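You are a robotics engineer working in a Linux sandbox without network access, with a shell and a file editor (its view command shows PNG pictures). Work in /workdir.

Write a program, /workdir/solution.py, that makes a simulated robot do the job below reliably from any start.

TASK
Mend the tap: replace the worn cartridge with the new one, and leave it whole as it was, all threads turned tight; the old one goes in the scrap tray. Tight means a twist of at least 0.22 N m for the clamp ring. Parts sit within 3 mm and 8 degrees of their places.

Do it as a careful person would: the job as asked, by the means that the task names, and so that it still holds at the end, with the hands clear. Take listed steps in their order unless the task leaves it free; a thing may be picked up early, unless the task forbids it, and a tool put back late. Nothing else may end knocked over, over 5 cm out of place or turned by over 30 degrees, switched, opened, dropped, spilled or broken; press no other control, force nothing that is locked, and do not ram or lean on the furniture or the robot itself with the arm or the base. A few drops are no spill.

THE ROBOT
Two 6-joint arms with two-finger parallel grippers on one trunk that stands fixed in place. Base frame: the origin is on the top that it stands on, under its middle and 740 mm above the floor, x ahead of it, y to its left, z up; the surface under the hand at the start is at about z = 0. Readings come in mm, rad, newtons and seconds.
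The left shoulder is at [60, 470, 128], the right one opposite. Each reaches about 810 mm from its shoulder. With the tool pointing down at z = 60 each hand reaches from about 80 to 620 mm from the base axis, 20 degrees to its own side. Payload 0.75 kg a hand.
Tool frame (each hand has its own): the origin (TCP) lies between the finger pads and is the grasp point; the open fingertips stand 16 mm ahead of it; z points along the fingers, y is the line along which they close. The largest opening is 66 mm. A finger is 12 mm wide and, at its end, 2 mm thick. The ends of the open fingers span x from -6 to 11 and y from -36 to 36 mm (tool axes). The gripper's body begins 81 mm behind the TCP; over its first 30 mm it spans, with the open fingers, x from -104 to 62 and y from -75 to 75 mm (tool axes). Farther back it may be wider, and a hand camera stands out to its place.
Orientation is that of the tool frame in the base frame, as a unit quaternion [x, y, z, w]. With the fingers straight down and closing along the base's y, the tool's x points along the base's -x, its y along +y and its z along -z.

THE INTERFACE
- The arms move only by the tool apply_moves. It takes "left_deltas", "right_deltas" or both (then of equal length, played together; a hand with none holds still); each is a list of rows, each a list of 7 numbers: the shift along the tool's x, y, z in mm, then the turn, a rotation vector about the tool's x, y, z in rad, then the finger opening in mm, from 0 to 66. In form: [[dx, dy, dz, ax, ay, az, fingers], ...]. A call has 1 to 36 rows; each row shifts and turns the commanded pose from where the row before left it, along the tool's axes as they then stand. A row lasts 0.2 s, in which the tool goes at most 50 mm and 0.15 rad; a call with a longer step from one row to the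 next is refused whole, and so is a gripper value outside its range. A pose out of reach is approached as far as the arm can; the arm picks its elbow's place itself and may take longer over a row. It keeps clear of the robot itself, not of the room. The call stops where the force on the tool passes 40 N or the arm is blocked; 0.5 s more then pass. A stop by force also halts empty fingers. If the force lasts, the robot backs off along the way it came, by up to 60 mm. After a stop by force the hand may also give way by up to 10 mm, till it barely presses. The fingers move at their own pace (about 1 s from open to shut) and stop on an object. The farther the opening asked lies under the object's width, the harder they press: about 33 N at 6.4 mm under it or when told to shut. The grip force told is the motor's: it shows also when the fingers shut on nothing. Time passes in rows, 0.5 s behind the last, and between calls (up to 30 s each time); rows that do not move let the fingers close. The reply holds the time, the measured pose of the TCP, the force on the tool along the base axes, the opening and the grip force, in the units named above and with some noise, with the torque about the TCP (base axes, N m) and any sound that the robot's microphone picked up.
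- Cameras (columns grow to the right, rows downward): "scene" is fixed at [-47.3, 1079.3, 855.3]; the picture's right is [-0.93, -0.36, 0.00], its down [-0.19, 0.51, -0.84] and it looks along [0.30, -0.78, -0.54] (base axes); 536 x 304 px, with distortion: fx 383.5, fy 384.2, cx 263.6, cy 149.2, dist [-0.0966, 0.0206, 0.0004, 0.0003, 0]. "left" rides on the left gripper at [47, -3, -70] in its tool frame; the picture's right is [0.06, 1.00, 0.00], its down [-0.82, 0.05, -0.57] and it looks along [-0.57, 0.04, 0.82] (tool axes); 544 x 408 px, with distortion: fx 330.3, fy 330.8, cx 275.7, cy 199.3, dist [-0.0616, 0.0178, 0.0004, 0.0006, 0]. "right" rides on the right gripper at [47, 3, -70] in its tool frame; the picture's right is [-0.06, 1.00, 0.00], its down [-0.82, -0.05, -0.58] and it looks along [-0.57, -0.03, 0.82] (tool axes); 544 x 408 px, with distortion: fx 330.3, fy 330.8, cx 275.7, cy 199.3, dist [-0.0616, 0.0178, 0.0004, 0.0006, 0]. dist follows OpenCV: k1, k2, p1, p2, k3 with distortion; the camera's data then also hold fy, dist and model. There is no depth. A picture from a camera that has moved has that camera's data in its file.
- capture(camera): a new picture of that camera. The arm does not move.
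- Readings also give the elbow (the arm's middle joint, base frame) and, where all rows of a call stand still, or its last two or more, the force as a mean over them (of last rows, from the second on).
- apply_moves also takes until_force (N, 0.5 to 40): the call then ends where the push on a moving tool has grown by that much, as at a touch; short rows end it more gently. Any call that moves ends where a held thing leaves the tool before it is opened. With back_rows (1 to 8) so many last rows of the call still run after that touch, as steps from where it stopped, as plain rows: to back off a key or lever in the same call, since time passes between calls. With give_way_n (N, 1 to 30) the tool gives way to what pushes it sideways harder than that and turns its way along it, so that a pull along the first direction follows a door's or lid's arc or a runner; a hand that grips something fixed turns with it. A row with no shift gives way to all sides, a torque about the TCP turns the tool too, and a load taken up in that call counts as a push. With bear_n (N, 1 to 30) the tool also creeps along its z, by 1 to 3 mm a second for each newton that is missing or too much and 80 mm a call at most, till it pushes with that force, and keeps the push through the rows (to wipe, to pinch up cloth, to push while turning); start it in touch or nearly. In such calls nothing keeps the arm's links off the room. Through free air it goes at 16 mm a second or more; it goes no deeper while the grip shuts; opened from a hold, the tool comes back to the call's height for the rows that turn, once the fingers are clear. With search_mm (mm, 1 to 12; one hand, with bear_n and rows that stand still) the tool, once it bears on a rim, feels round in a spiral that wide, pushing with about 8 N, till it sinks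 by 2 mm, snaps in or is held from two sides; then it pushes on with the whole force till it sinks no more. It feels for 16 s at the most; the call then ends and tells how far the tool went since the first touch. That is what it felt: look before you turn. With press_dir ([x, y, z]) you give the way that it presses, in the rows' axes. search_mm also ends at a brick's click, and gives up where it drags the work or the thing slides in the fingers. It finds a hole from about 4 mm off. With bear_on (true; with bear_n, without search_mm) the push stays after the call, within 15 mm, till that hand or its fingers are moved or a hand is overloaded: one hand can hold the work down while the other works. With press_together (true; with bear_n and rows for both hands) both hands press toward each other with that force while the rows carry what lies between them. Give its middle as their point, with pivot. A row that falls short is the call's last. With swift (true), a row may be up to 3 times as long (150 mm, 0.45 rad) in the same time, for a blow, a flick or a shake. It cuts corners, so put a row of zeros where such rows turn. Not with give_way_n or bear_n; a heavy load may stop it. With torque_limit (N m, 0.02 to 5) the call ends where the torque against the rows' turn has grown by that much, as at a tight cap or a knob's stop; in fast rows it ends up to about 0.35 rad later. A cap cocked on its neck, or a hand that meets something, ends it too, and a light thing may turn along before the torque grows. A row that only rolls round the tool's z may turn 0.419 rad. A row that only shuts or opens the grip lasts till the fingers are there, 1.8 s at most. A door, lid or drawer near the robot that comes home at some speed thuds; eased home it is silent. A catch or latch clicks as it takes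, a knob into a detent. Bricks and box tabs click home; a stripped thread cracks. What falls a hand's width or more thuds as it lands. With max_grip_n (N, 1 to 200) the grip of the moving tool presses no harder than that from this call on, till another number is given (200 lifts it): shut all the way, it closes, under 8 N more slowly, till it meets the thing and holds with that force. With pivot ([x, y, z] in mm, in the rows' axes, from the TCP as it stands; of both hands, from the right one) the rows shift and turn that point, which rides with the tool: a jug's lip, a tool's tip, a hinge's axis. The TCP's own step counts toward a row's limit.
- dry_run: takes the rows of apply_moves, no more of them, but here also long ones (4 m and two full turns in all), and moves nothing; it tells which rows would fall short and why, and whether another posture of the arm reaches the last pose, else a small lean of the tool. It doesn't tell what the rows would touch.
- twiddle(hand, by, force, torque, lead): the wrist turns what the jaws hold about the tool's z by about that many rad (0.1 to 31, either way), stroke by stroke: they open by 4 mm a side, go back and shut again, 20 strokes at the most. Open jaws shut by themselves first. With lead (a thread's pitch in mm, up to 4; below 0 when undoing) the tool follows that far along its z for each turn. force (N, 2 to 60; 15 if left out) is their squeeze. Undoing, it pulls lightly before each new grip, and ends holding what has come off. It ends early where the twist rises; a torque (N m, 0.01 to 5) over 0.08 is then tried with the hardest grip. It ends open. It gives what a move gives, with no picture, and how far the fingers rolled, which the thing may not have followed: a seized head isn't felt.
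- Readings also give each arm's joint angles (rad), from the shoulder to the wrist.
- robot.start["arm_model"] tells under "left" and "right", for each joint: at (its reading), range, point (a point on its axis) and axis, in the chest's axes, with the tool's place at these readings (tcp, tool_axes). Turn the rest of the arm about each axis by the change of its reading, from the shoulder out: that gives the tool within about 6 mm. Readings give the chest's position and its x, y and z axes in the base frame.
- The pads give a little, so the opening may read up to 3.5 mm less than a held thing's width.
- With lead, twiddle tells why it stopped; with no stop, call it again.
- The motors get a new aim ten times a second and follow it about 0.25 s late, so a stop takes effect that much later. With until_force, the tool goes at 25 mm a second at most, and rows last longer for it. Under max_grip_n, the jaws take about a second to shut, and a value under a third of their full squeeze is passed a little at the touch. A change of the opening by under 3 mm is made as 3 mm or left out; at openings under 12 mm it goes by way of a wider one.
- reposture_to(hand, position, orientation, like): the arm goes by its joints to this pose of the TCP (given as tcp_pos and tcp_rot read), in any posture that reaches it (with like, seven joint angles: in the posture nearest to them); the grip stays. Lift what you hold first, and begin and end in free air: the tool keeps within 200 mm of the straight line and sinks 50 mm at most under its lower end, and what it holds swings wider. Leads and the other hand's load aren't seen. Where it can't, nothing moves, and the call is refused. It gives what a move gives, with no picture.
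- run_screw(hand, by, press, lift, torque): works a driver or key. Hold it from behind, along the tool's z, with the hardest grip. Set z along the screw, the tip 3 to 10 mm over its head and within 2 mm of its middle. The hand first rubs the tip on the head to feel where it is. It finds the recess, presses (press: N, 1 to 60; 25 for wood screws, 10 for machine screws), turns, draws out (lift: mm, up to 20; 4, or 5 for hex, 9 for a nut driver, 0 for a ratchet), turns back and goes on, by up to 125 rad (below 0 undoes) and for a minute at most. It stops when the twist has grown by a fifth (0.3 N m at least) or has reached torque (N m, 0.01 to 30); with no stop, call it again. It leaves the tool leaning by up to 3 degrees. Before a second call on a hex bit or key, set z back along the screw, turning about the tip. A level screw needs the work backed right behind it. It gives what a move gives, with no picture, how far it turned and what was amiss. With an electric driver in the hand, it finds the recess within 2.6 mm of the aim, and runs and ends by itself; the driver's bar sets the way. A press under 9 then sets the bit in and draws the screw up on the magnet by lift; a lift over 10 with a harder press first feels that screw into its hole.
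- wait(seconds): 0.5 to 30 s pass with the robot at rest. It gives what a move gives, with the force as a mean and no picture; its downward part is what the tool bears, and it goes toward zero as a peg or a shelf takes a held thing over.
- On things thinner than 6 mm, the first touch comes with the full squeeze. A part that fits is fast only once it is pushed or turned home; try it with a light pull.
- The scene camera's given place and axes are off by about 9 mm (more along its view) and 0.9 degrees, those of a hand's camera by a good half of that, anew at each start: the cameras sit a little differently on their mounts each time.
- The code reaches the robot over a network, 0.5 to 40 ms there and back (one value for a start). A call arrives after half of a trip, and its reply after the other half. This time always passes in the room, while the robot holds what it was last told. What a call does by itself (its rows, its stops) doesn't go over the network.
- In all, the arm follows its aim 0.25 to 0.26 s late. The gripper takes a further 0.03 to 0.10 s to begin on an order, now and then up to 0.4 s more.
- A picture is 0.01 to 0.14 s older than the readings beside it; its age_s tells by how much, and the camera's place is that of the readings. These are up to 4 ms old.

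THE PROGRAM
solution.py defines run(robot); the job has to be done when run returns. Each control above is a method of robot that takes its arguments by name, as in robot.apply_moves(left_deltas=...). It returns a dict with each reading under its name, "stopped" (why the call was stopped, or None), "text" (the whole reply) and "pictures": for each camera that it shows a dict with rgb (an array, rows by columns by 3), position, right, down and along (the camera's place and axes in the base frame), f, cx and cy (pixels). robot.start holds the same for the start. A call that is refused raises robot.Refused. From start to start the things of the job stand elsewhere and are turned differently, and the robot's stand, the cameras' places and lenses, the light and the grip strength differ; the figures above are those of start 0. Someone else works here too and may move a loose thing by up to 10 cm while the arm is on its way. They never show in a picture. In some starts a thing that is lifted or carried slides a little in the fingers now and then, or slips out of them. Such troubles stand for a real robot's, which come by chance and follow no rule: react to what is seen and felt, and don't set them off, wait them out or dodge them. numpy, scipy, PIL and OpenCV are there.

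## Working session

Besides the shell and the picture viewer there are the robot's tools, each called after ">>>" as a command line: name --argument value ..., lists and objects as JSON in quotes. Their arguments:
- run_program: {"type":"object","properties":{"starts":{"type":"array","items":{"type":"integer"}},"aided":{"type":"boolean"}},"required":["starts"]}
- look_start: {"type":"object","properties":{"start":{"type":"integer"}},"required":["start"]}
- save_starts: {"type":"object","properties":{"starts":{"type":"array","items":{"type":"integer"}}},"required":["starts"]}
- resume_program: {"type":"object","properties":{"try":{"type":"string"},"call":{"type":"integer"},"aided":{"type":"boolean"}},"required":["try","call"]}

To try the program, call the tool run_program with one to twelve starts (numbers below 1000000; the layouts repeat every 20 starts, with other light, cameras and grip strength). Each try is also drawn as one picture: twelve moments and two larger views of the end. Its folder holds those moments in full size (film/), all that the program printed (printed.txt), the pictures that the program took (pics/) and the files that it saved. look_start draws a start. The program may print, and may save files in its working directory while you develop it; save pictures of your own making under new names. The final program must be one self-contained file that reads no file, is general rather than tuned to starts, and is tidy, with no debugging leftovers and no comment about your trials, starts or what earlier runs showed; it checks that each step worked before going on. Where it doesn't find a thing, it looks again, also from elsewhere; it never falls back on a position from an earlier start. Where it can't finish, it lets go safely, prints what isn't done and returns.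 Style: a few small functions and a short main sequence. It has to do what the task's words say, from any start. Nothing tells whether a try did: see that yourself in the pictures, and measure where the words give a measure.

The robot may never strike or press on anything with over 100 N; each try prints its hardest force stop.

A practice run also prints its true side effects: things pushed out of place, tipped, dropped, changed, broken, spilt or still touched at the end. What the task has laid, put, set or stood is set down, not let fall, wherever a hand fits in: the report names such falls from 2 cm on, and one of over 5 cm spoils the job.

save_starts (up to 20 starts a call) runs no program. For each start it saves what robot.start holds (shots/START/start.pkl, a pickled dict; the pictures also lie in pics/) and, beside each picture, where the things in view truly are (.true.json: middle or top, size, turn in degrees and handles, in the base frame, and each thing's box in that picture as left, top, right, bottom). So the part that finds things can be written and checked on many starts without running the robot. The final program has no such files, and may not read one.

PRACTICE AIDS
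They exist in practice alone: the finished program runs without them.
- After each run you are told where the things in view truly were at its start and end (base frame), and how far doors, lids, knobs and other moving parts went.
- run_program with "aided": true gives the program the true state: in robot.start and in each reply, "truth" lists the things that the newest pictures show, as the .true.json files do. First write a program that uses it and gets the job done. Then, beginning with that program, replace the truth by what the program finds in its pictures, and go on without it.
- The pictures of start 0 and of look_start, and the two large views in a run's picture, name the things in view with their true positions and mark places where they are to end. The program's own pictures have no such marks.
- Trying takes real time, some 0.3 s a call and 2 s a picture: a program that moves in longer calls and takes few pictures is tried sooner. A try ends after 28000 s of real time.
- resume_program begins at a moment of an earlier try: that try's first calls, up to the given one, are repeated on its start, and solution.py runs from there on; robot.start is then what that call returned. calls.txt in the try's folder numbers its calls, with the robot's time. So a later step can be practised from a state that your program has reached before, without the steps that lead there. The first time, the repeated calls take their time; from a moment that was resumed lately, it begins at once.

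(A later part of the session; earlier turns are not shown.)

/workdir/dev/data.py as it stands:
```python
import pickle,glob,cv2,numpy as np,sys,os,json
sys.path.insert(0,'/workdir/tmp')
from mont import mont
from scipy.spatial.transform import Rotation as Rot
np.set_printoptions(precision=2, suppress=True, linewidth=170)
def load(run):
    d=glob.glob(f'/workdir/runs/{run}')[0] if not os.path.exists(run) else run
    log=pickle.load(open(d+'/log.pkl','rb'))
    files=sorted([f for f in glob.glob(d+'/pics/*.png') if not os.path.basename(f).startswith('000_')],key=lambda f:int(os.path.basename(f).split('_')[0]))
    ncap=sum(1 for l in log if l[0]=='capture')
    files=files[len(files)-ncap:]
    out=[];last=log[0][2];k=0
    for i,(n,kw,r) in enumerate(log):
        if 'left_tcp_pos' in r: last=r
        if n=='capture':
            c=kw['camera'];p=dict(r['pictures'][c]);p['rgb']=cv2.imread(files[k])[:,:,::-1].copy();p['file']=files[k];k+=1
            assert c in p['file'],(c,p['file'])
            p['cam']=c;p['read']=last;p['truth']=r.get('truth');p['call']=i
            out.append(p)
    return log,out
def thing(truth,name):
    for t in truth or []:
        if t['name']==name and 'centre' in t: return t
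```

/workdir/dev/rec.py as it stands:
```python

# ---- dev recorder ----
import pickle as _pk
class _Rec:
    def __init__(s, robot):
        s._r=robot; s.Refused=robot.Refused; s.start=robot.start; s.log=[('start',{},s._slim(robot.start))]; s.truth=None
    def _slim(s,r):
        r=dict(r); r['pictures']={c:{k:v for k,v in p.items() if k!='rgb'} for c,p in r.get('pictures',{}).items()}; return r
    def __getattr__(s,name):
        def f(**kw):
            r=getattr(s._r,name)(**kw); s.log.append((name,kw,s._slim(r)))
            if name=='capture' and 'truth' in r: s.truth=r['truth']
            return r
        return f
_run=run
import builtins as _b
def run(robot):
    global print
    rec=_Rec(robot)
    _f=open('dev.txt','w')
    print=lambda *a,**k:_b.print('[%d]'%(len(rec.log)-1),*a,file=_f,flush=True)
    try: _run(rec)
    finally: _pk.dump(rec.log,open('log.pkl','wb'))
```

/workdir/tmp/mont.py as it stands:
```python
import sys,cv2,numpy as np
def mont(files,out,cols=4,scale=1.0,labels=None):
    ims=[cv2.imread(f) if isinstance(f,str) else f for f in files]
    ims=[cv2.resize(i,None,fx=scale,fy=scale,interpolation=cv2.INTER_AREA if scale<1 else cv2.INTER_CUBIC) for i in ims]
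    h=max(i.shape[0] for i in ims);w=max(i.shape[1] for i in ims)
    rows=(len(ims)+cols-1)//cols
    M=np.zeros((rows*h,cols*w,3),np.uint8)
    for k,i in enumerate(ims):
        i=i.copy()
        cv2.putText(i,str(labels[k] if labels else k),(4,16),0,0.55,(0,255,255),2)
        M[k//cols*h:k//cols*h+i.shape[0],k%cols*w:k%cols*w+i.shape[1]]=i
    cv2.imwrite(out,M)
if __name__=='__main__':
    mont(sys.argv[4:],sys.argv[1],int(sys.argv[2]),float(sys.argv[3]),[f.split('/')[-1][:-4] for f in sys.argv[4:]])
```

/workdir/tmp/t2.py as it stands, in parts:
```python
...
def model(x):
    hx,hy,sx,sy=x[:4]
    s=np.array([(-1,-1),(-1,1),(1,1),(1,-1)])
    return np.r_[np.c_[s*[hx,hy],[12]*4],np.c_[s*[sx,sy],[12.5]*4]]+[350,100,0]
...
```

```bash
cd /workdir; mkdir -p src; cat > src/a_geom.py <<'E'
"""Replace the cartridge of a mixer tap.

All places are in the tap's frame (mm): the origin lies on the table under the
tap's axis, the spout points along -x and z is up. Each arm finds this frame,
and its own errors, by looking at the tap's wooden plate.
"""
import cv2
import numpy as np
from scipy.ndimage import gaussian_filter1d, map_coordinates
from scipy.spatial.transform import Rotation

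UP = np.array([0., 0., 1.])
PLATE = np.array([45., 60., 14.])  # half length, half width, thickness
SCREWS = np.array([(x, y, 14.5) for x in (-35, 35) for y in (-50, 50)])
# One finger's outline as the hand camera sees it (tool axes, y from the pad).
FINGER = np.array([(16., 19.6, -25.), (7.8, 1.4, 16.), (7.75, 0., 16.),
                   (-2.15, 0., 16.), (-20.6, 5.1, -35.)])


class Failed(Exception):
    """A step that cannot be carried out."""


# ---------------------------------------------------------------- geometry

def turn(vector):
    return cv2.Rodrigues(np.asarray(vector, float))[0]


def turn_of(matrix):
    return Rotation.from_matrix(matrix[:3, :3]).as_rotvec()


def frame(place=(0, 0, 0), axes=None):
    result = np.eye(4)
    result[:3, 3] = place
    if axes is not None:
        result[:3, :3] = axes
    return result


def inverse(pose):
    return frame(-pose[:3, :3].T @ pose[:3, 3], pose[:3, :3].T)


def carry(pose, points):
    return np.asarray(points, float) @ pose[:3, :3].T + pose[:3, 3]


def nudged(pose, change):
    """The pose shifted by change[:3] and turned in place by change[3:6]."""
    return frame(pose[:3, 3] + change[:3], turn(change[3:6]) @ pose[:3, :3])


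def gap(pose, goal):
    """The change that takes a pose to a goal."""
    return np.r_[goal[:3, 3] - pose[:3, 3], turn_of(goal[:3, :3] @ pose[:3, :3].T)]


def upright(place, yaw=0.):
    return frame(place, turn(UP * yaw))


def hand_down(place, yaw=0.):
    """A tool pose with the fingers down and the camera facing along yaw."""
    return frame(place, turn(UP * yaw) @ np.diag([-1., 1., -1.]))


def raised(pose, height):
    return frame(UP * height) @ pose


def wrap(angle):
    return (angle + np.pi) % (2 * np.pi) - np.pi


def unit(vectors):
    return vectors / (np.linalg.norm(vectors, axis=-1, keepdims=True) + 1e-12)


def slopes(function, x, steps):
    """The function's value and its change per step of each unknown."""
    value = function(x)
    return value, np.array([(function(x + 1e-3 * step) - value) * 1e3
                            for step in np.diag(steps)]).T


def solve(misfit, x, spread, rounds=4):
    """Robust least squares; the unknowns are expected within spread of zero."""
    for k in range(rounds):
        value, slope = slopes(misfit, x, spread)
        weighted = slope.T / (1 + (value / (1.5 if k else 4)) ** 2)
        x = x - spread * np.linalg.solve(weighted @ slope + np.eye(len(x)),
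                                         weighted @ value + x / spread)
    return x


E
cat > src/b_view.py <<'E'
# ---------------------------------------------------------------- pictures

def sample(image, pixels):
    return map_coordinates(image, [pixels[..., 1], pixels[..., 0]], order=1, cval=np.nan)


def camera_pose(picture):
    axes = np.c_[picture["right"], picture["down"], picture["along"]]
    return frame(picture["position"], Rotation.from_matrix(axes).as_matrix())


class View:
    """A picture, its lens and the pose that it was taken from."""

    def __init__(self, picture, pose):
        self.rgb = picture["rgb"].astype(np.float32)
        self.red, self.green, self.blue = cv2.split(cv2.GaussianBlur(self.rgb, (0, 0), .7))
        self.lens = np.array([[picture["f"], 0, picture["cx"]],
                              [0, picture.get("fy", picture["f"]), picture["cy"]], [0, 0, 1.]])
        self.dist = np.array(picture.get("dist", np.zeros(5)), float)
        self.pose = pose

    def project(self, points, pose=None):
        seen = carry(inverse(self.pose if pose is None else pose), points)
        depth = np.maximum(seen[..., 2], 1)
        x, y = seen[..., 0] / depth, seen[..., 1] / depth
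        k1, k2, p1, p2, k3 = self.dist
        r = np.minimum(x * x + y * y, 2)
        gain = 1 + r * (k1 + r * (k2 + r * k3))
        bent = np.stack([x * gain + 2 * p1 * x * y + p2 * (r + 2 * x * x),
                         y * gain + 2 * p2 * x * y + p1 * (r + 2 * y * y)], -1)
        return bent * np.diag(self.lens)[:2] + self.lens[:2, 2]

    def at_height(self, pixels, height):
        """Where the rays through the pixels meet a level plane."""
        flat = cv2.undistortPoints(np.array(pixels, float).reshape(-1, 1, 2), self.lens, self.dist)
        rays = np.c_[flat[:, 0], np.ones(len(flat))] @ self.pose[:3, :3].T
        return self.pose[:3, 3] + rays * (height - self.pose[2, 3]) / np.minimum(rays[:, 2:], -1e-3)

    def normals(self, points, tangents):
        """The pixels of outline points and the directions across the outline."""
        pixels = self.project(points)
        along = unit(self.project(points + .2 * unit(tangents)) - pixels)
        return pixels, along[:, ::-1] * (-1, 1)

    def wood(self):
        r, g, b = self.red + 6, self.green + 6, self.blue + 6
        return ((g > 1.12 * b) & (r > 1.07 * g) & (r < 1.9 * g) & (g > 35)).astype(np.float32)


def scan_lines(pixels, normals, reach):
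    return pixels[:, None] + np.arange(-reach - 3, reach + 3.1, .5)[:, None] * normals[:, None]


def rise(image, lines):
    return gaussian_filter1d(sample(image, lines), 1.2, axis=1, order=1)


def strongest(lines, strength, allowed, least):
    """The best edge on each scan line, to a fraction of a pixel, and whether it is one."""
    strength = np.nan_to_num(strength)
    score = np.where(allowed, strength, 0)[:, 6:-6]
    i, k = np.arange(len(score)), score.argmax(1) + 6
    a, b, c = strength[i, k - 1], strength[i, k], strength[i, k + 1]
    shift = .5 * (a - c) / np.minimum(a - 2 * b + c, -1e-6)
    found = (score.max(1) > least) & (b >= a) & (b >= c)
    return lines[i, k] + shift[:, None] * (lines[:, 1] - lines[:, 0]), found


def grid(half_x, half_y, step, height=0.):
    x, y = np.meshgrid(np.arange(-half_x, half_x + step / 2, step),
                       np.arange(-half_y, half_y + step / 2, step), indexing="ij")
    return np.stack([x, y, np.full_like(x, height)], -1)


E
cat > src/c_calib.py <<'E'
# ------------------------------------------- the fingers and the tap's plate

def finger_outline(width):
    shares = (np.linspace(0, .95, 30), np.linspace(.4, .6, 3),
              np.linspace(.12, .88, 14), np.linspace(.06, 1, 30))
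    points, tangents = [], []
    for side in (-1, 1):
        corners = (FINGER + (0, width / 2, 0)) * (1, side, 1)
        for start, end, share in zip(corners, corners[1:], shares):
            points.append(start + share[:, None] * (end - start))
            tangents.append(np.tile(side * (end - start), (len(share), 1)))
    return np.vstack(points), np.vstack(tangents)


def fit_mount(view, width):
    """The camera's true pose on the hand, from the fingers' outline, or None."""
    given, grey = view.pose, (view.red + view.green + view.blue) / 3
    points, tangents = finger_outline(width)
    normals = view.normals(points, tangents)[1][::3]
    shifts = np.stack(np.meshgrid(*[np.arange(-14, 14.1, 1.4)] * 3), -1).reshape(-1, 1, 3)
    pixels = view.project(points[::3] - shifts)
    black = np.percentile(grey, 12) + 16
    dark = cv2.GaussianBlur((grey < black).astype(np.float32), (0, 0), 2)
    score = np.nansum(sample(dark, pixels - 5 * normals) - sample(dark, pixels + 5 * normals), 1)
    x = np.r_[shifts[score.argmax(), 0], 0, 0, 0]
    for reach in (8, 4, 2):
        view.pose = nudged(given, x)
        pixels, normals = view.normals(points, tangents)
        lines = scan_lines(pixels, normals, reach)
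        edge, found = strongest(lines, rise(grey, lines), np.roll(sample(grey, lines), 7, 1) < black, 2)

        def misfit(x):
            return ((view.project(points, nudged(given, x)) - edge) * normals).sum(1)[found] * 6 / reach
        x = solve(misfit, x, np.repeat([5, .007], 3))
    return nudged(given, x) if (abs(misfit(x)) < 2).sum() > 90 else None


def spot_plate(view, half, yaws):
    """The pose near the origin where the picture looks most like the plate, and a score."""
    cells = grid(half + 84, half + 84, 3., PLATE[2])
    pixels = view.project(cells)
    wood = np.nan_to_num(sample(view.wood(), pixels))
    table = np.nan_to_num(sample((view.blue > 1.15 * view.red).astype(np.float32), pixels))
    best = (-1, None)
    for yaw in yaws:
        outside = (abs(grid(84, 84, 3.) @ turn(UP * yaw)) - PLATE)[..., :2].max(-1)
        inner, outer = (outside < 0) & (outside > -16), (outside > 3) & (outside < 15)
        score = np.minimum(*[cv2.matchTemplate(image, (band / band.sum()).astype(np.float32), cv2.TM_CCORR)
                             for image, band in ((wood - table, inner), (table - wood, outer))])
        i, j = np.unravel_index(score.argmax(), score.shape)
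        if score[i, j] > best[0]:
            best = (score[i, j], upright(cells[i + 28, j + 28] * (1, 1, 0), yaw))
    return best


def plate_edges(view, reach):
    """Points on the plate's top edges, the pixels where they are seen, and their normals."""
    points, tangents, eye = [], [], view.pose[:3, 3]
    for out in np.array([(1., 0, 0), (0, 1, 0), (-1, 0, 0), (0, -1, 0)]):
        along = np.cross(UP, out)
        length = abs(along) @ PLATE - 3
        if not .015 < (out @ eye - abs(out) @ PLATE) / eye[2] < .2:  # a thin side face blurs the edge
            steps = np.arange(-length, length + .1, 1.5)[:, None]
            points.append((out + UP) * PLATE + steps * along)
            tangents.append(np.tile(along, (len(steps), 1)))
    points = np.vstack(points)
    pixels, normals = view.normals(points, np.vstack(tangents))
    lines = scan_lines(pixels, normals, reach)
    side = np.maximum(0, ((view.project(points * (1, 1, 0)) - pixels) * normals).sum(1))
    beyond = sample(view.blue - view.red, lines + ((side + 4)[:, None] * normals)[:, None])
    allowed = (np.roll(sample(view.wood(), lines), 6, 1) > .5) & (beyond > 0)
    edge, found = strongest(lines, rise(-view.red, lines), allowed, 3)
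    return points[found], edge[found], normals[found]


def screw_pixel(view, place):
    """The middle of the grey screw head near a place on the plate, or None."""
    patch = grid(7, 7, .35)
    radius = np.linalg.norm(patch, axis=-1)
    rim = (radius > 5.8) & (radius < 7)
    for _ in range(4):
        pixels = view.project(patch + place)
        red, blue = sample(view.red, pixels), sample(view.blue, pixels)
        if np.isnan(red).any():
            return None
        warmth = np.percentile((blue / (red + 1))[radius < 4], 85) * red - blue
        around = np.median(warmth[rim])
        if around < 12:
            return None
        head = np.clip(1.5 - 2 * warmth / around, 0, 1) * (radius < 6)
        place = place + (head[..., None] * patch).sum((0, 1)) / head.sum()
    clean = np.percentile(warmth[rim], 3) > .5 * around and 22 < head.sum() * .35 ** 2 < 70
    return view.project(place) if clean else None


def fit_plate(view, spread):
    """Corrects the view's pose by the plate; gives the weight of that measurement, or None."""
    start, x, spread = view.pose, np.zeros(7), np.r_[np.repeat(spread, 3), .2]
    for reach in (14, 7, 4, 2.5, 2):
        points, edge, normals = plate_edges(view, reach)
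        screws = [(place, screw_pixel(view, place)) for place in SCREWS if reach < 10]
        screws = [pair for pair in screws if pair[1] is not None]

        def misfit(x):
            pose = nudged(start, x)
            parts = [((view.project(points, pose) - edge) * normals).sum(1) + x[6]]
            parts += [view.project(place, pose) - pixel for place, pixel in screws] * 8
            return np.concatenate(parts) * 5 / reach
        x = solve(misfit, x, spread)
        view.pose = nudged(start, x)
    value, slope = slopes(misfit, x, spread)
    good = abs(value) < 2
    print('   plate', good.sum(), len(good), len(screws), x[:3], np.degrees(x[3:6]), '%.2f %.2f' % (x[6], value[good].std() * .4))  #DEV
    if good.sum() < 90 or good.mean() < .7 or len(screws) < 2:
        view.pose = start
        return None
    known = np.linalg.inv(slope[good].T @ slope[good] / 4 + np.eye(7))[:6, :6]
    return known * np.outer(spread[:6], spread[:6])


E
cat > src/d_arm.py <<'E'
# -------------------------------------------------------------------- arms

class Arm:
    """One arm, moved by where its hand truly is rather than by where it is read."""

    JOINTS = (0, 1, 3, 4, 5, 6)
    # Unknown errors: the tap's x, y and yaw, the table's height, six joint offsets.
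    SPREAD = np.array([500, 500, 3, 2, .002, .02, .02, .05, .05, .05])

    def __init__(self, robot, side):
        self.robot, self.side = robot, side
        self.model = robot.start["arm_model"][side]
        self.chest = np.array(robot.start["chest position"])
        self.errors = np.zeros(len(self.SPREAD))
        self.sightings = []
        self.opening = 66.
        self.read(robot.start)
        self.given_mount = self.mount = inverse(self.reading) @ camera_pose(robot.start["pictures"][side])

    def read(self, reply):
        def value(name):
            return np.array(reply[f"{self.side}_{name}"], float)
        self.reading = frame(value("tcp_pos"), Rotation.from_quat(value("tcp_rot")).as_matrix())
        self.angles, self.force = value("joint angles"), value("contact_force")
        self.torque, self.width = value("ft_torque"), float(value("width"))
        self.reply = reply

    def call(self, name, **arguments):
        self.read(getattr(self.robot, name)(**arguments))

    def chain(self, angles):
        pose = np.eye(4)
        for j, angle in zip(self.JOINTS, angles):
            axes = turn(np.array(self.model["axis"][j]) * (angle - self.model["at"][j]))
            point = self.chest + self.model["point"][j]
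            pose = pose @ frame(point - axes @ point, axes)
        return pose

    def correction(self, angles, errors):
        """Takes a pose as it is read to the true pose in the tap's frame."""
        angles = angles[list(self.JOINTS)]
        tap = upright((errors[0], errors[1], errors[3]), errors[2])
        return inverse(tap) @ self.chain(angles + errors[4:]) @ inverse(self.chain(angles))

    @property
    def pose(self):
        return self.correction(self.angles, self.errors) @ self.reading

    @property
    def place(self):
        return self.pose[:3, 3]

    def from_base(self, point):
        return carry(inverse(upright((*self.errors[:2], 0), self.errors[2])), point)

    def look(self):
        picture = self.robot.capture(camera=self.side)["pictures"][self.side]
        return View(picture, self.pose @ self.mount)

    def learn(self, view, doubt):
        """Refits the arm's errors to all sightings of the plate, this one included."""
        camera, angles = self.reading @ self.mount, self.angles
        play = slopes(lambda e: gap(view.pose, self.correction(angles, e) @ camera), self.errors,
                      np.r_[.2, .2, 0, .2, np.full(6, .002)])[1]
        weight = np.linalg.inv(np.linalg.cholesky(doubt + play @ play.T))
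        self.sightings.append((angles, camera, view.pose, weight))
        self.errors = solve(lambda e: np.concatenate([w @ gap(seen, self.correction(a, e) @ c) / 2
                                                      for a, c, seen, w in self.sightings]),
                            self.errors, self.SPREAD)
        print('   learn', self.errors[[0, 1, 3]], np.degrees(self.errors[[2, 4, 5, 6, 7, 8, 9]]), 'left', show(gap(self.pose, view.pose @ inverse(self.mount))))  #DEV

    def rows(self, change, step=30.):
        """Rows that shift and turn the hand by a change given in the tap's axes."""
        axes = self.pose[:3, :3]
        spin = axes.T @ change[3:]
        count = int(np.ceil(max(np.linalg.norm(change[:3]) / step, np.linalg.norm(spin) / .14, 1)))
        return [[*((axes @ turn(spin * k / count)).T @ change[:3] / count), *(spin / count), self.opening]
                for k in range(count)]

    def play(self, rows, **options):
        """Runs the rows; tells whether they ran to their end."""
        for k in range(0, len(rows), 36):
            self.call("apply_moves", **{f"{self.side}_deltas": np.array(rows[k:k + 36], float).tolist()}, **options)
            if self.reply["stopped"]:
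                print('STOPPED', self.reply["stopped"])  #DEV
                return False
        return True

    def still(self, count):
        return [[0, 0, 0, 0, 0, 0, self.opening]] * count

    def shift(self, offset, step=30., **options):
        return self.play(self.rows(np.r_[offset, 0, 0, 0], step), **options)

    def go(self, goal, within=8., step=30., tries=8):
        """Moves to a pose, and corrects until the hand is that near to it."""
        for k in range(tries):
            change = gap(self.pose, goal)
            if k and within < 2: print('      go', k, show(change), self.force)  #DEV
            if np.linalg.norm(change * np.repeat([1, 60], 3)) < within:
                return True
            if not self.play(self.rows(change, step)):
                return False
        return False

    def fingers(self, opening, **options):
        self.opening = float(np.clip(opening, 0, 66))
        self.play(self.still(2), **options)


def aim_camera(arm, eye, target):
    """The tool pose from which the hand's camera looks from eye at target."""
    along = unit(np.subtract(target, eye))
    right = unit(np.cross(UP, along))
    return frame(eye, np.c_[right, np.cross(along, right), along]) @ inverse(arm.mount)


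def sight_plate(arm, search=0):
    """Looks at the plate and corrects the arm by it; gives the view, or None."""
    view = arm.look()
    if search:
        score, plate = spot_plate(view, search, [0.])
        view.pose = inverse(plate) @ view.pose
    doubt = fit_plate(view, (20, .06) if search else (4, .012))
    if doubt is None:
        return None
    arm.learn(view, doubt)
    return view


E
cat > dev/devutil.py <<'E'
np.set_printoptions(precision=2, suppress=True, linewidth=200)
def show(c): return '%s %s'%(c[:3],np.degrees(c[3:6]))
def st(a,tag=''):
    P=a.pose; yaw=np.arctan2(-P[0,1],P[1,1]); t=turn_of(P[:3,:3]@hand_down((0,0,0),yaw)[:3,:3].T)
    extra=[l for l in a.reply['text'].split('\n') if not l.startswith(('left_','right_','chest','time_s','left joints','right joints'))]
    print(tag,a.side[0],'t',a.reply['time_s'],'p',a.place,'tilt',np.degrees(t[:2]),'yaw %.1f'%np.degrees(yaw),'F',a.force,'T',a.torque,'w',a.width,'gf',a.reply[a.side+'_gripper_force'],*extra)
TAP0=[None]
def tr(robot,*names):
    if robot.truth is None: return
    if TAP0[0] is None: TAP0[0]=np.array([t for t in robot.start['truth'] if t['name']=='chrome shroud'][0]['centre'])*[1,1,0]
    for t in robot.truth:
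        if 'centre' in t and (any(n in t['name'] for n in names) or not names): print('   TRUE',t['name'],np.array(t['centre'])-TAP0[0],'yaw',t['yaw'],'tilt',t['tilt'],t['foot_top_z'],t['size'] if not names else '')
def save_state(*arms):
    import pickle
    pickle.dump(([(a.errors,a.mount,a.sightings) for a in arms],TAP0[0]),open('state.pkl','wb'))
def load_state(blob,*arms):
    import pickle,base64
    S,TAP0[0]=pickle.loads(base64.b64decode(blob))
    for a,s in zip(arms,S): a.errors,a.mount,a.sightings=s
E
cat > dev/e3.py <<'E'
def run(robot):
    L,R=Arm(robot,'left'),Arm(robot,'right')
    for a,p,y in((R,(200,-220,300),.9),(L,(190,130,300),-.5)):
        a.go(hand_down(p,y)); v=a.look()
        score,plate=spot_plate(v,450,np.radians(np.arange(-90,90,10))); print(score,plate[:3,3],turn_of(plate))
        v.pose=a.given_mount; a.mount=fit_mount(v,a.width); print('mount',show(gap(a.given_mount,a.mount)))
        a.errors[:3]=*plate[:2,3],turn_of(plate)[2]
    tr(robot)
    for k,(p,y) in enumerate([((-70,0,260),0),((-25,0,215),0),((-10,40,215),-45),((0,60,215),-90),((30,30,215),-135),((-25,-25,215),40),((-80,120,150),-55)]):
        L.go(hand_down(p,np.radians(y))); sight_plate(L,40 if k<2 else 0)
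    L.go(hand_down((-40,110,230),0))
    for k,eye in enumerate([(-90,-170,280),(0,-190,250),(10,-230,180)]):
        R.go(aim_camera(R,eye,(0,0,100))); sight_plate(R,40)
    save_state(L,R)
    for p in [(-20,0,215),(0,0,215),(0,0,205),(3,3,205),(0,0,205)]:
        L.go(hand_down(p),.5); st(L); sight_plate(L)
    L.go(hand_down((0,0,165)),.7); st(L); sight_plate(L); R.look()
    save_state(L,R)
    L.fingers(0); st(L,'grip'); sight_plate(L); R.look()
    for k in range(8):
        L.shift((0,0,5),2.5); st(L,'pull'); R.look(); tr(robot,'lever')
    L.look(); tr(robot)
E
cat > b.sh <<'E'
#!/bin/bash
# b.sh exp.py [state.pkl]
cd /workdir
{ cat src/[a-y]_*.py dev/devutil.py; [ -n "$2" ] && echo "BLOB='$(base64 -w0 $2)'"; cat $1 dev/rec.py; } > solution.py
python3 -c "import ast;ast.parse(open('solution.py').read())"
E
chmod +x b.sh; ./b.sh dev/e3.py
```

```text
(no output)
```

>>> run_program --starts '[1]' --aided true

```text
start 1: the program ran to its end; ended at 72 s after 99 calls; force stops 0; side effects: monobloc lever is still touched; picture: runs/005_start1/film.png
truly, at the start (base frame, mm): new cartridge middle [292.0, -30.0, 33.0], turned 141.0 degrees; tap lever middle [270.0, 100.0, 157.0], turned -90.0 degrees; chrome shroud middle [300.0, 100.0, 115.0], turned -90.0 degrees; scrap tray top [145.0, -19.0, 4.0], turned -69.0 degrees; leaflet middle [630.0, 228.0, 133.0], turned -93.0 degrees; scrap tray middle [145.0, -19.0, 13.0], turned -69.0 degrees
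truly, at the end (base frame, mm): new cartridge middle [292.0, -30.0, 33.0], turned 141.0 degrees; tap lever middle [267.0, 102.0, 188.0], turned -91.0 degrees; chrome shroud middle [300.0, 100.0, 115.0], turned -90.0 degrees; worn cartridge middle [298.0, 100.0, 125.0], turned -94.0 degrees; scrap tray top [145.0, -19.0, 4.0], turned -69.0 degrees; scrap tray middle [145.0, -19.0, 13.0], turned -69.0 degrees; leaflet middle [630.0, 228.0, 133.0], turned -93.0 degrees
```

```bash
cd /workdir; cat runs/005_start1/dev.txt | cut -c1-190 | sed 's/  */ /g' | awk 'NR<26 || !/plate/'; cat > tmp/pics.py <<'E'
import sys;sys.path.insert(0,'/workdir/dev')
from data import *
# pics.py run cols scale call[:x,y,w,h] ...
log,P=load(sys.argv[1]);ims=[];lab=[];crop=None
for a in sys.argv[4:]:
    if ':' in a: a,c=a.split(':');crop=list(map(int,c.split(','))) if c else None
    lo,hi=(map(int,a.split('-')) if '-' in a else (int(a),None))
    Q=[p for p in P if lo<=p['call']<=hi] if hi else [min(P,key=lambda p:abs(p['call']-lo+.1))]
    for p in Q:
        im=p['rgb'][:,:,::-1]
        if crop: im=im[crop[1]:crop[1]+crop[3],crop[0]:crop[0]+crop[2]]
        ims.append(im);lab.append(f"{p['call']}{p['cam'][0]}")
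mont(ims,'/workdir/tmp/a.png',int(sys.argv[2]),float(sys.argv[3]),lab)
E
grep capture runs/005_start1/calls.txt | tail -14 | cut -d' ' -f1 | tr '\n' ' '
```

```text
[2] 0.52365994 [342. 90. 0.] [0. 0. 0.]
[2] mount [ 4.61 4.09 -3.65] [ 0.15 -0.52 -0.48]
[4] 0.52460575 [303. 84. 0.] [0. 0. 0.]
[4] mount [1.95 0.75 4.54] [-0.75 0.19 -0.16]
[4] TRUE new cartridge [ -8. -130. 33.] yaw 141.0 tilt 0 [0.0, 67.0] [30.0, 33.0, 66.0]
[4] TRUE tap lever [-30. 0. 157.] yaw -90.0 tilt 2 [137.0, 177.0] [44.0, 104.0, 36.0]
[4] TRUE chrome shroud [ 0. 0. 115.] yaw -90.0 tilt 0 [92.0, 138.0] [49.0, 49.0, 46.0]
[4] TRUE scrap tray [-155. -119. 13.] yaw -69.0 tilt 0 [0.0, 25.0] [120.0, 90.0, 25.0]
[6] plate 239 262 4 [10.67 -6.26 1.27] [ 1.16 2.33 -0.41] -0.17 0.26
[6] learn [287.06 97.5 -0.09] [0.12 0. 0.05 0.12 1.59 1.7 0.01] left [ 0.51 -0.3 0.15] [0.08 0.15 0.01]
[8] plate 198 198 4 [-6.52 0.61 -0.78] [-0.14 -0.8 -0.13] -0.27 0.11
[8] learn [291.31 96.32 -0.1 ] [-0.27 0. 0.03 0.17 1.22 1.41 -0.51] left [-1.89 0.39 0.02] [-0.1 -0.35 -0.03]
[11] plate 112 112 3 [-1.73 0.75 -0.01] [ 0.07 -0.15 -0.02] -0.42 0.09
[11] learn [292.18 95.8 -0.12] [-0.88 0. 0.03 0.19 1.13 1.38 -1.14] left [-0.52 0.28 0.08] [ 0.04 -0.07 0. ]
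[13] plate 169 169 2 [0.81 0.75 0.51] [-0.01 0.18 -0.07] 0.02 0.09
[13] learn [292.04 95.24 -0.16] [-1.04 0. 0.06 0.14 1.16 1.39 -1.32] left [0.55 0.4 0.42] [ 0.02 0.16 -0.05]
[16] plate 115 115 3 [ 2.18 -0.53 -0.08] [ 0.18 0.42 -0.02] -0.24 0.07
[16] learn [291.12 95.59 -0.19] [-1.13 0. 0.06 0.13 1.22 1.52 -1.38] left [ 1.23 -0.19 -0.02] [ 0.13 0.3 -0.04]
[18] plate 62 79 1 [-6.07 -6.22 21.08] [ 0.89 0.32 -0. ] 0.17 0.19
[21] plate 184 185 2 [-0.85 -1.38 -2.23] [ 0.13 -0.65 0.2 ] 0.07 0.19
[21] learn [291.18 95.81 -0.02] [-0.89 0. -0.01 0.19 1.2 1.48 -1.14] left [-0.36 -1.46 -1.82] [ 0.15 -0.61 0.2 ]
[25] plate 147 147 2 [ 5.3 15.4 2.17] [-4.46 -1.62 3.02] 0.00 0.07
[25] learn [310.54 97.29 -0.1 ] [-3.82 0. -0.02 0.08 -0.74 1.58 -0.17] left [-7.36 9.94 0.06] [-2.6 -1.73 -0.86]
[27] plate 194 195 2 [ 0.76 -11.02 -0.71] [ 0.99 0.02 -0.15] 0.00 0.17
[27] learn [303.8 103.74 -0.05] [-2.73 0. 0.05 0.04 0.06 0.97 -1.33] left [ 1.21 -0.12 0.07] [ 0.11 -0.07 -0.08]
[30] learn [297.45 106.37 -0.03] [-1.08 0. 0.06 0.14 0.76 0.73 -2.98] left [ 0.71 -0.35 -0.23] [ 0.4 -0. -0.17]
[31] go 1 [-6.56 -1.17 -2.16] [-0.15 -0.15 -0.51] [-6.6 10.6 -6.4]
[32] go 2 [-1.88 2.9 1.17] [-0.18 0.31 -0.07] [ 4.5 -6.2 3.3]
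[33] go 3 [-0.65 1.01 4.91] [-0.75 -0.16 -0.08] [ 7.6 -12.8 4.3]
[34] go 4 [ 0.88 -0.08 0.64] [-0.29 -0.03 -0.07] [ 7.5 -13.9 3.3]
[35] go 5 [ 0.79 -0.16 0.52] [-0.05 -0.26 0.51] [ 5.6 -9.6 1.8]
[36] go 6 [-0.01 -0.18 0.64] [-0.06 -0.03 0.04] [ 7.5 -13. 3.2]
[37] go 7 [-0.61 0.72 -0.89] [ 0.39 0.21 -0.19] [ 8.2 -14. 4.6]
[38] l t 37.3 p [-20.08 -0.43 215.72] tilt [-0.28 -0.09] yaw 0.2 F [ 3.1 -8.1 0.2] T [-0.18 -0.21 0.01] w 66.0 gf 0.1
[39] learn [291.73 95.94 -0.01] [-0.8 0. 0.01 0.18 1.15 1.45 -1.05] left [-1.06 -0.96 -0.16] [ 0.06 -0.21 0.01]
[40] go 1 [ 2.35 -3.56 -7.04] [ 0.46 0.23 -0.27] [-7.1 11.2 -6.4]
[41] go 2 [-0.12 -0.8 0.27] [-0.21 -0.13 0.29] [-8.2 10.1 -4.7]
[42] go 3 [-1.02 0.29 -0.59] [0.02 0.1 0.3 ] [-7.2 10. -6.7]
[43] go 4 [-1.01 0.48 -0.39] [ 0.01 0.11 -0.16] [-2.6 4.8 -0.2]
[44] go 5 [-0.42 1.18 -0.28] [ 0.12 0.11 -0.16] [ 0. -1. 2.1]
[45] go 6 [-0.03 1.28 0.91] [ 0.01 0.11 -0.17] [ 5.2 -7. 5.5]
[46] go 7 [0.68 1.29 1.77] [ 0.14 -0.35 0.29] [ 5.1 -8.9 3.7]
[47] l t 43.3 p [ -0.22 -0.08 212.05] tilt [0.2 0.36] yaw -0.3 F [ 7.6 -11.6 3.5] T [-0.07 0.07 0.01] w 66.0 gf 0.0
[49] go 1 [-0.17 -0.64 1.26] [-0.44 -0.24 0.03] [ 7.7 -13.5 4.1]
[50] go 2 [-0.99 -0.14 1.4 ] [-0.33 -0.01 -0.32] [ 8.6 -14.6 4.9]
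[51] go 3 [-0.78 -0.45 -0.47] [ 0.12 0.22 -0.33] [ 8.9 -12.5 3.6]
[52] go 4 [-0.68 -0.65 -0.07] [ 0.01 0.22 -0.1 ] [ 8.2 -14.2 4.5]
[53] go 5 [-0.58 -0.55 -0.08] [ 0.01 0.22 -0.1 ] [ 7.8 -13.3 3.2]
[54] go 6 [1.6 0.87 0.09] [ 0.36 -0.35 0.25] [ 5.1 -8.1 1.5]
[55] go 7 [ 1.31 -0.33 0.08] [-0.1 -0.24 0.26] [ 1.5 -0.1 -2.7]
[56] l t 49.2 p [ 0.17 1.35 204.88] tilt [ 0.34 -0.1 ] yaw 0.1 F [ 1.2 -3.4 -2.4] T [-0.06 0.1 -0.02] w 66.0 gf 0.0
[58] go 1 [ 0.67 0.38 -0.11] [-0.09 -0.13 -0.21] [ 1.3 -2.8 -1.7]
[59] go 2 [ 0.26 0.77 -0.09] [ 0.03 -0.01 0.14] [ 5.5 -7.1 0.9]
[60] go 3 [ 0.26 0.77 -0.09] [-0.08 0.1 0.25] [ 4.3 -6.6 0.5]
[61] go 4 [-0.24 1.06 0.13] [0.14 0.22 0.02] [ 7. -11.7 3.8]
[62] go 5 [-1.11 0.07 -0.17] [0.15 0.21 0.02] [ 8.3 -14.1 3.7]
[63] go 6 [-0.41 -0.91 0.18] [-0.08 -0.02 0.02] [ 5. -7.1 -0.5]
[64] go 7 [-0.11 -1.31 0.17] [-0.19 -0.13 -0.2 ] [ 1.9 -2.8 -3.6]
[65] l t 55.0 p [ 2.21 3.7 204.66] tilt [-0.04 0.47] yaw 0.2 F [ 2.7 -4.3 -0.7] T [0.23 0.11 0.03] w 66.0 gf 0.1
[67] go 1 [-0.55 -1.62 0.38] [ 0.14 -0.24 0.13] [-1. 2.3 -5. ]
[68] go 2 [ 0.29 0.26 -1.76] [0.24 0.22 0.14] [-3.2 5.3 -4.8]
[69] go 3 [ 0.58 0.64 -2.14] [0.23 0.57 0.13] [-0.2 1.3 -1.5]
[70] go 4 [ 0.99 -0.13 -2.39] [ 0.23 0.11 -0.2 ] [-5.7 9.3 -5.9]
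[71] go 5 [ 0.89 -0.23 -2.39] [ 0.23 0.11 -0.2 ] [-5.2 6.9 -1.6]
[72] go 6 [-0.98 -0.24 0.78] [-0.09 -0.13 0.26] [-7.3 10. -3.6]
[73] go 7 [-0.98 -0.24 0.78] [-0.1 -0.13 -0.09] [-4.1 8.4 -3.3]
[74] l t 60.8 p [ 0.98 0.14 204.31] tilt [0.1 0.13] yaw 0.2 F [-4.7 10. -4.9] T [-0.24 -0.04 0.01] w 66.0 gf 0.0
[76] go 1 [-2.89 2.61 -6.49] [ 0.68 0.7 -0.11] [ 0.9 -0.9 4.3]
[77] go 2 [-0.64 -0.08 -0.18] [ 0.12 -0. -0.13] [ 0.9 -1.3 3.5]
[77] l t 62.5 p [ 0.64 0.08 165.18] tilt [-0.12 0. ] yaw 0.1 F [ 0.9 -1.3 3.5] T [ 0.08 -0.08 0.01] w 66.0 gf 0.1
[80] grip l t 64.5 p [ 0.22 0.79 163.9 ] tilt [ 0.34 -0.11] yaw -0.1 F [ 1.8 -1.9 6.5] T [0.27 0.15 0.02] w 41.9 gf 32.7
[83] pull l t 65.5 p [ 0.12 0.99 163.91] tilt [ 0.34 -0.11] yaw -0.1 F [-2.8 6.4 -6. ] T [-0.23 -0.16 -0.03] w 41.9 gf 32.7
[84] TRUE tap lever [-31. 1. 158.] yaw -91.0 tilt 0 [140.0, 177.0] 
[85] pull l t 66.4 p [ 0.12 0.97 165.81] tilt [ 0.33 -0.11] yaw -0.1 F [-1.8 4.6 -8.9] T [-0.34 -0.25 -0.06] w 41.9 gf 32.8
[86] TRUE tap lever [-31. 1. 160.] yaw -91.0 tilt 0 [142.0, 179.0] 
[87] pull l t 67.3 p [ 0.12 0.96 170.22] tilt [0.33 0.01] yaw -0.1 F [-1.7 5.6 -8.1] T [-0.36 -0.24 -0.05] w 41.9 gf 32.1
[88] TRUE tap lever [-31. 1. 165.] yaw -91.0 tilt 0 [147.0, 183.0] 
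[89] pull l t 68.3 p [ 0.12 1.05 174.34] tilt [0.45 0.13] yaw -0.1 F [-1.4 4.4 -8.8] T [-0.33 -0.24 -0.03] w 41.9 gf 32.8
[90] TRUE tap lever [-31. 1. 169.] yaw -91.0 tilt 0 [151.0, 187.0] 
[91] pull l t 69.2 p [ -0.37 1.32 179.96] tilt [0.67 0.25] yaw -0.2 F [-1.6 3.4 -4.7] T [-0.18 -0.24 -0.01] w 41.9 gf 33.1
[92] TRUE tap lever [-31. 1. 175.] yaw -91.0 tilt 1 [156.0, 193.0] 
[93] pull l t 70.2 p [ -1.58 2.1 184. ] tilt [1.13 0.6 ] yaw -0.2 F [-3.1 6.5 -5. ] T [-0.2 -0.2 -0.01] w 41.9 gf 32.6
[94] TRUE tap lever [-33. 2. 179.] yaw -91.0 tilt 1 [160.0, 198.0] 
[95] pull l t 71.1 p [ -1.68 2.48 187.81] tilt [1.13 0.6 ] yaw -0.2 F [-2.7 5.5 -6.2] T [-0.21 -0.22 -0.03] w 41.9 gf 32.5
[96] TRUE tap lever [-33. 2. 183.] yaw -91.0 tilt 1 [164.0, 202.0] 
[97] pull l t 72.1 p [ -1.98 2.17 193.22] tilt [1.13 0.6 ] yaw -0.2 F [-3. 5.7 -6.8] T [-0.16 -0.19 -0.03] w 41.9 gf 32.4
[98] TRUE tap lever [-33. 2. 188.] yaw -91.0 tilt 1 [169.0, 207.0] 
[99] TRUE new cartridge [ -8. -130. 33.] yaw 141.0 tilt 0 [0.0, 67.0] [30.0, 33.0, 66.0]
[99] TRUE tap lever [-33. 2. 188.] yaw -91.0 tilt 1 [169.0, 207.0] [44.0, 104.0, 36.0]
[99] TRUE chrome shroud [ 0. 0. 115.] yaw -90.0 tilt 0 [92.0, 138.0] [49.0, 49.0, 46.0]
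[99] TRUE worn cartridge [ -2. 0. 125.] yaw -94.0 tilt 0 [92.0, 158.0] [30.0, 33.0, 66.0]
[99] TRUE scrap tray [-155. -119. 13.] yaw -69.0 tilt 0 [0.0, 25.0] [120.0, 90.0, 25.0]
[99] TRUE leaflet [330. 128. 133.] yaw -93.0 tilt 0 [0.0, 265.0] [420.0, 193.0, 265.0]
75 78 79 81 82 84 86 88 90 92 94 96 98 99 
```

```bash
cd /workdir; python3 tmp/pics.py 005_start1 3 1 75 78 81 82 98 99
```

```text
(no output)
```

View /workdir/tmp/a.png

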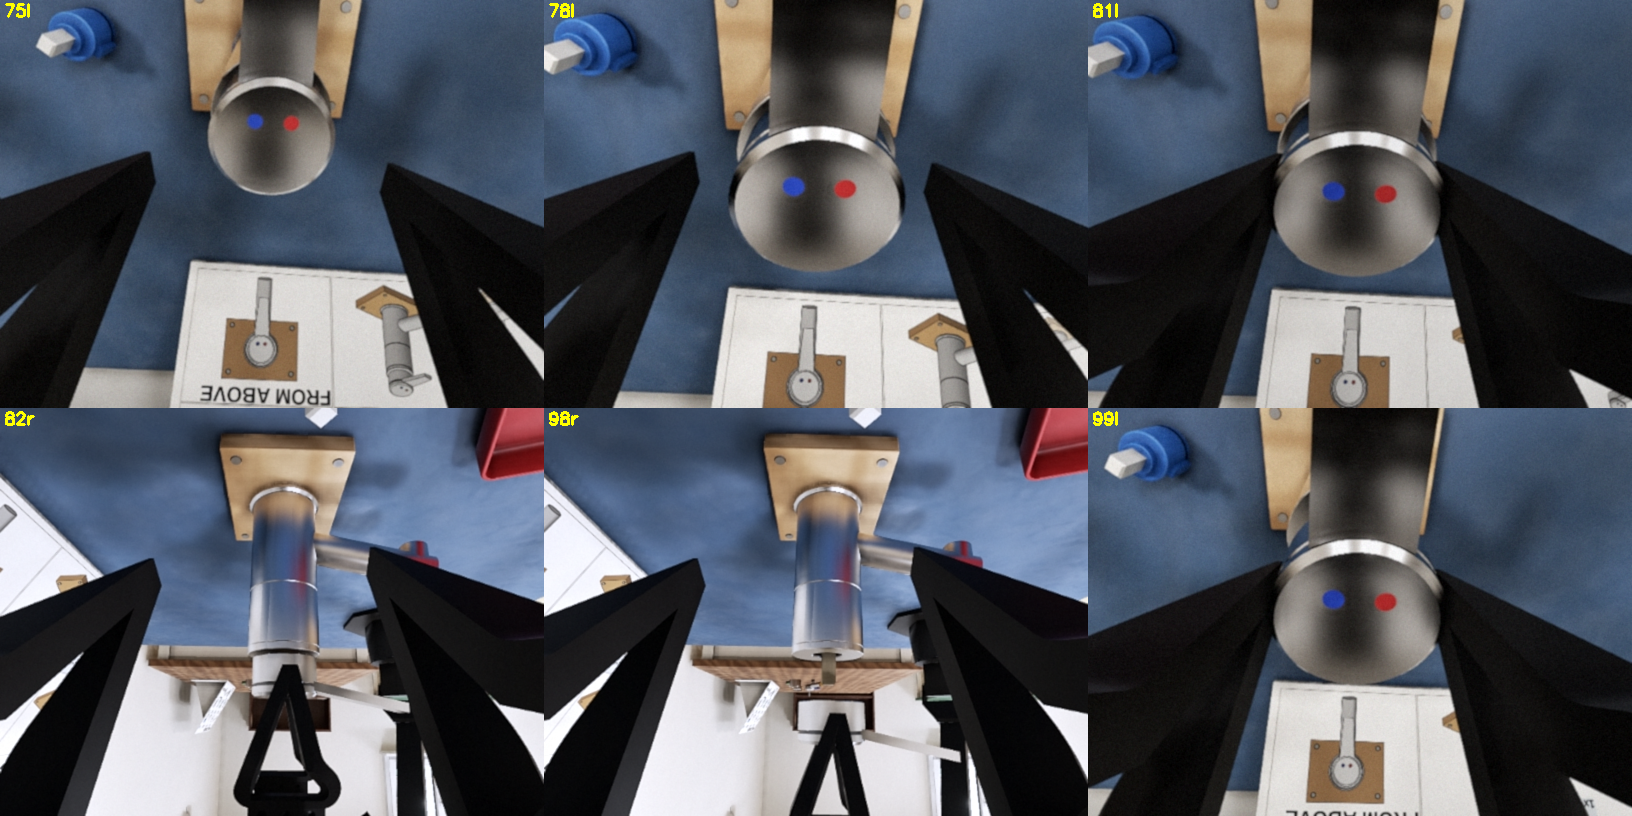

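```bash
cd /workdir; sed -i "s/if k and within < 2: print/if k and within < 0: print/" src/d_arm.py; sed -i "s/^    print('   plate'/    if VERB: print('   plate'/; " src/c_calib.py;  sed -i "s/^        print('   learn'/        if VERB: print('   learn'/; " src/d_arm.py; echo "VERB=False" >> dev/devutil.py
cat > dev/e4.py <<'E'
def park(robot,L,x,y,z,name,yaw=0):
    L.go(hand_down((x,y,L.place[2]),yaw))
    L.go(hand_down((x,y,z+10),yaw),1.5); st(L,'over'); L.look(); tr(robot,name)
    L.shift((0,0,-22),2,until_force=8); st(L,'down'); L.look(); tr(robot,name)
    L.fingers(66); st(L,'open'); L.shift((0,0,60)); L.look(); tr(robot,name)
    L.go(hand_down((x,y,215),yaw))
def run(robot):
    L,R=Arm(robot,'left'),Arm(robot,'right'); load_state(BLOB,L,R); L.opening=0
    L.shift((0,0,15))
    park(robot,L,-20,130,24,'lever')
    L.go(hand_down((-15,0,200)),2); sight_plate(L)
    L.go(hand_down((0,0,170)),1.5); sight_plate(L)
    L.go(hand_down((0,0,132)),1); st(L); L.look(); R.look()
    L.fingers(0); st(L,'grip'); L.look(); R.look()
    for k in range(4):
        ok=L.shift((0,0,5),2.5,until_force=25); st(L,'pull'); R.look(); tr(robot,'shroud')
        if not ok: return
    L.shift((0,0,70),5); L.look(); R.look(); tr(robot)
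    park(robot,L,-20,210,40,'shroud')
    L.go(hand_down((-15,0,200)),2); sight_plate(L)
    L.go(hand_down((0,0,170)),1.5); sight_plate(L); R.look(); tr(robot)
    save_state(L,R)
E
./b.sh dev/e4.py runs/005_start1/state.pkl
```

```text
(no output)
```

>>> resume_program --try "005_start1" --call 99 --aided true

```text
start 1: the program crashed; ended at 72 s after 0 calls; force stops 0; side effects: monobloc lever is still touched; picture: runs/006_start1/film.png
truly, at the start (base frame, mm): new cartridge middle [292.0, -30.0, 33.0], turned 141.0 degrees; tap lever middle [270.0, 100.0, 157.0], turned -90.0 degrees; chrome shroud middle [300.0, 100.0, 115.0], turned -90.0 degrees; scrap tray top [145.0, -19.0, 4.0], turned -69.0 degrees; leaflet middle [630.0, 228.0, 133.0], turned -93.0 degrees; scrap tray middle [145.0, -19.0, 13.0], turned -69.0 degrees
truly, at the end (base frame, mm): new cartridge middle [292.0, -30.0, 33.0], turned 141.0 degrees; tap lever middle [267.0, 102.0, 188.0], turned -91.0 degrees; chrome shroud middle [300.0, 100.0, 115.0], turned -90.0 degrees; worn cartridge middle [298.0, 100.0, 125.0], turned -94.0 degrees; scrap tray top [145.0, -19.0, 4.0], turned -69.0 degrees; scrap tray middle [145.0, -19.0, 13.0], turned -69.0 degrees; leaflet middle [630.0, 228.0, 133.0], turned -93.0 degrees
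Traceback (most recent call last):
  File "solution.py", line 487, in run
    try: _run(rec)
         ~~~~^^^^^
  File "solution.py", line 451, in run
    L,R=Arm(robot,'left'),Arm(robot,'right'); load_state(BLOB,L,R); L.opening=0
                          ~~~^^^^^^^^^^^^^^^
  File "solution.py", line 310, in __init__
    self.given_mount = self.mount = inverse(self.reading) @ camera_pose(robot.start["pictures"][side])
                                                                        ~~~~~~~~~~~~~~~~~~~~~~~^^^^^^
KeyError: 'right'
```

```bash
cd /workdir; cat > d.sh <<'E'
#!/bin/bash
cat /workdir/runs/$1*/dev.txt | sed 's/  */ /g; s/\[ /[/g; s/ \]/]/g' | cut -c1-${2:-230}
E
chmod +x d.sh; ./d.sh 006; ls runs; ls runs/006*/pics | head -8
```

```text
002_start0
003_start0
004_start1
004_start2
004_start5
004_start9
005_start1
006_start1
113_left.json
113_left.png
```

```bash
cd /workdir; python3 - <<'E'
s=open('dev/rec.py').read()
s=s.replace("    rec=_Rec(robot)\n","    for c in ('left','right'): robot.start.setdefault('pictures',{}).setdefault(c,dict(right=[1,0,0],down=[0,1,0],along=[0,0,1],position=[0,0,0]))\n    rec=_Rec(robot)\n")
open('dev/rec.py','w').write(s)
E
./b.sh dev/e4.py runs/005_start1/state.pkl
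```

```text
(no output)
```

>>> resume_program --try "005_start1" --call 99 --aided true

```text
start 1: the program ran to its end; ended at 121 s after 64 calls; force stops 0; side effects: none; picture: runs/007_start1/film.png
truly, at the start (base frame, mm): new cartridge middle [292.0, -30.0, 33.0], turned 141.0 degrees; tap lever middle [270.0, 100.0, 157.0], turned -90.0 degrees; chrome shroud middle [300.0, 100.0, 115.0], turned -90.0 degrees; scrap tray top [145.0, -19.0, 4.0], turned -69.0 degrees; leaflet middle [630.0, 228.0, 133.0], turned -93.0 degrees; scrap tray middle [145.0, -19.0, 13.0], turned -69.0 degrees
truly, at the end (base frame, mm): new cartridge middle [292.0, -30.0, 33.0], turned 141.0 degrees; tap lever middle [251.0, 230.0, 18.0], turned -91.0 degrees; clamp ring middle [300.0, 100.0, 115.0], turned -95.0 degrees; chrome shroud middle [282.0, 309.0, 23.0], turned -90.0 degrees; worn cartridge middle [298.0, 100.0, 125.0], turned -94.0 degrees; scrap tray top [145.0, -19.0, 4.0], turned -69.0 degrees; scrap tray middle [145.0, -19.0, 13.0], turned -69.0 degrees; leaflet middle [630.0, 228.0, 133.0], turned -93.0 degrees
```

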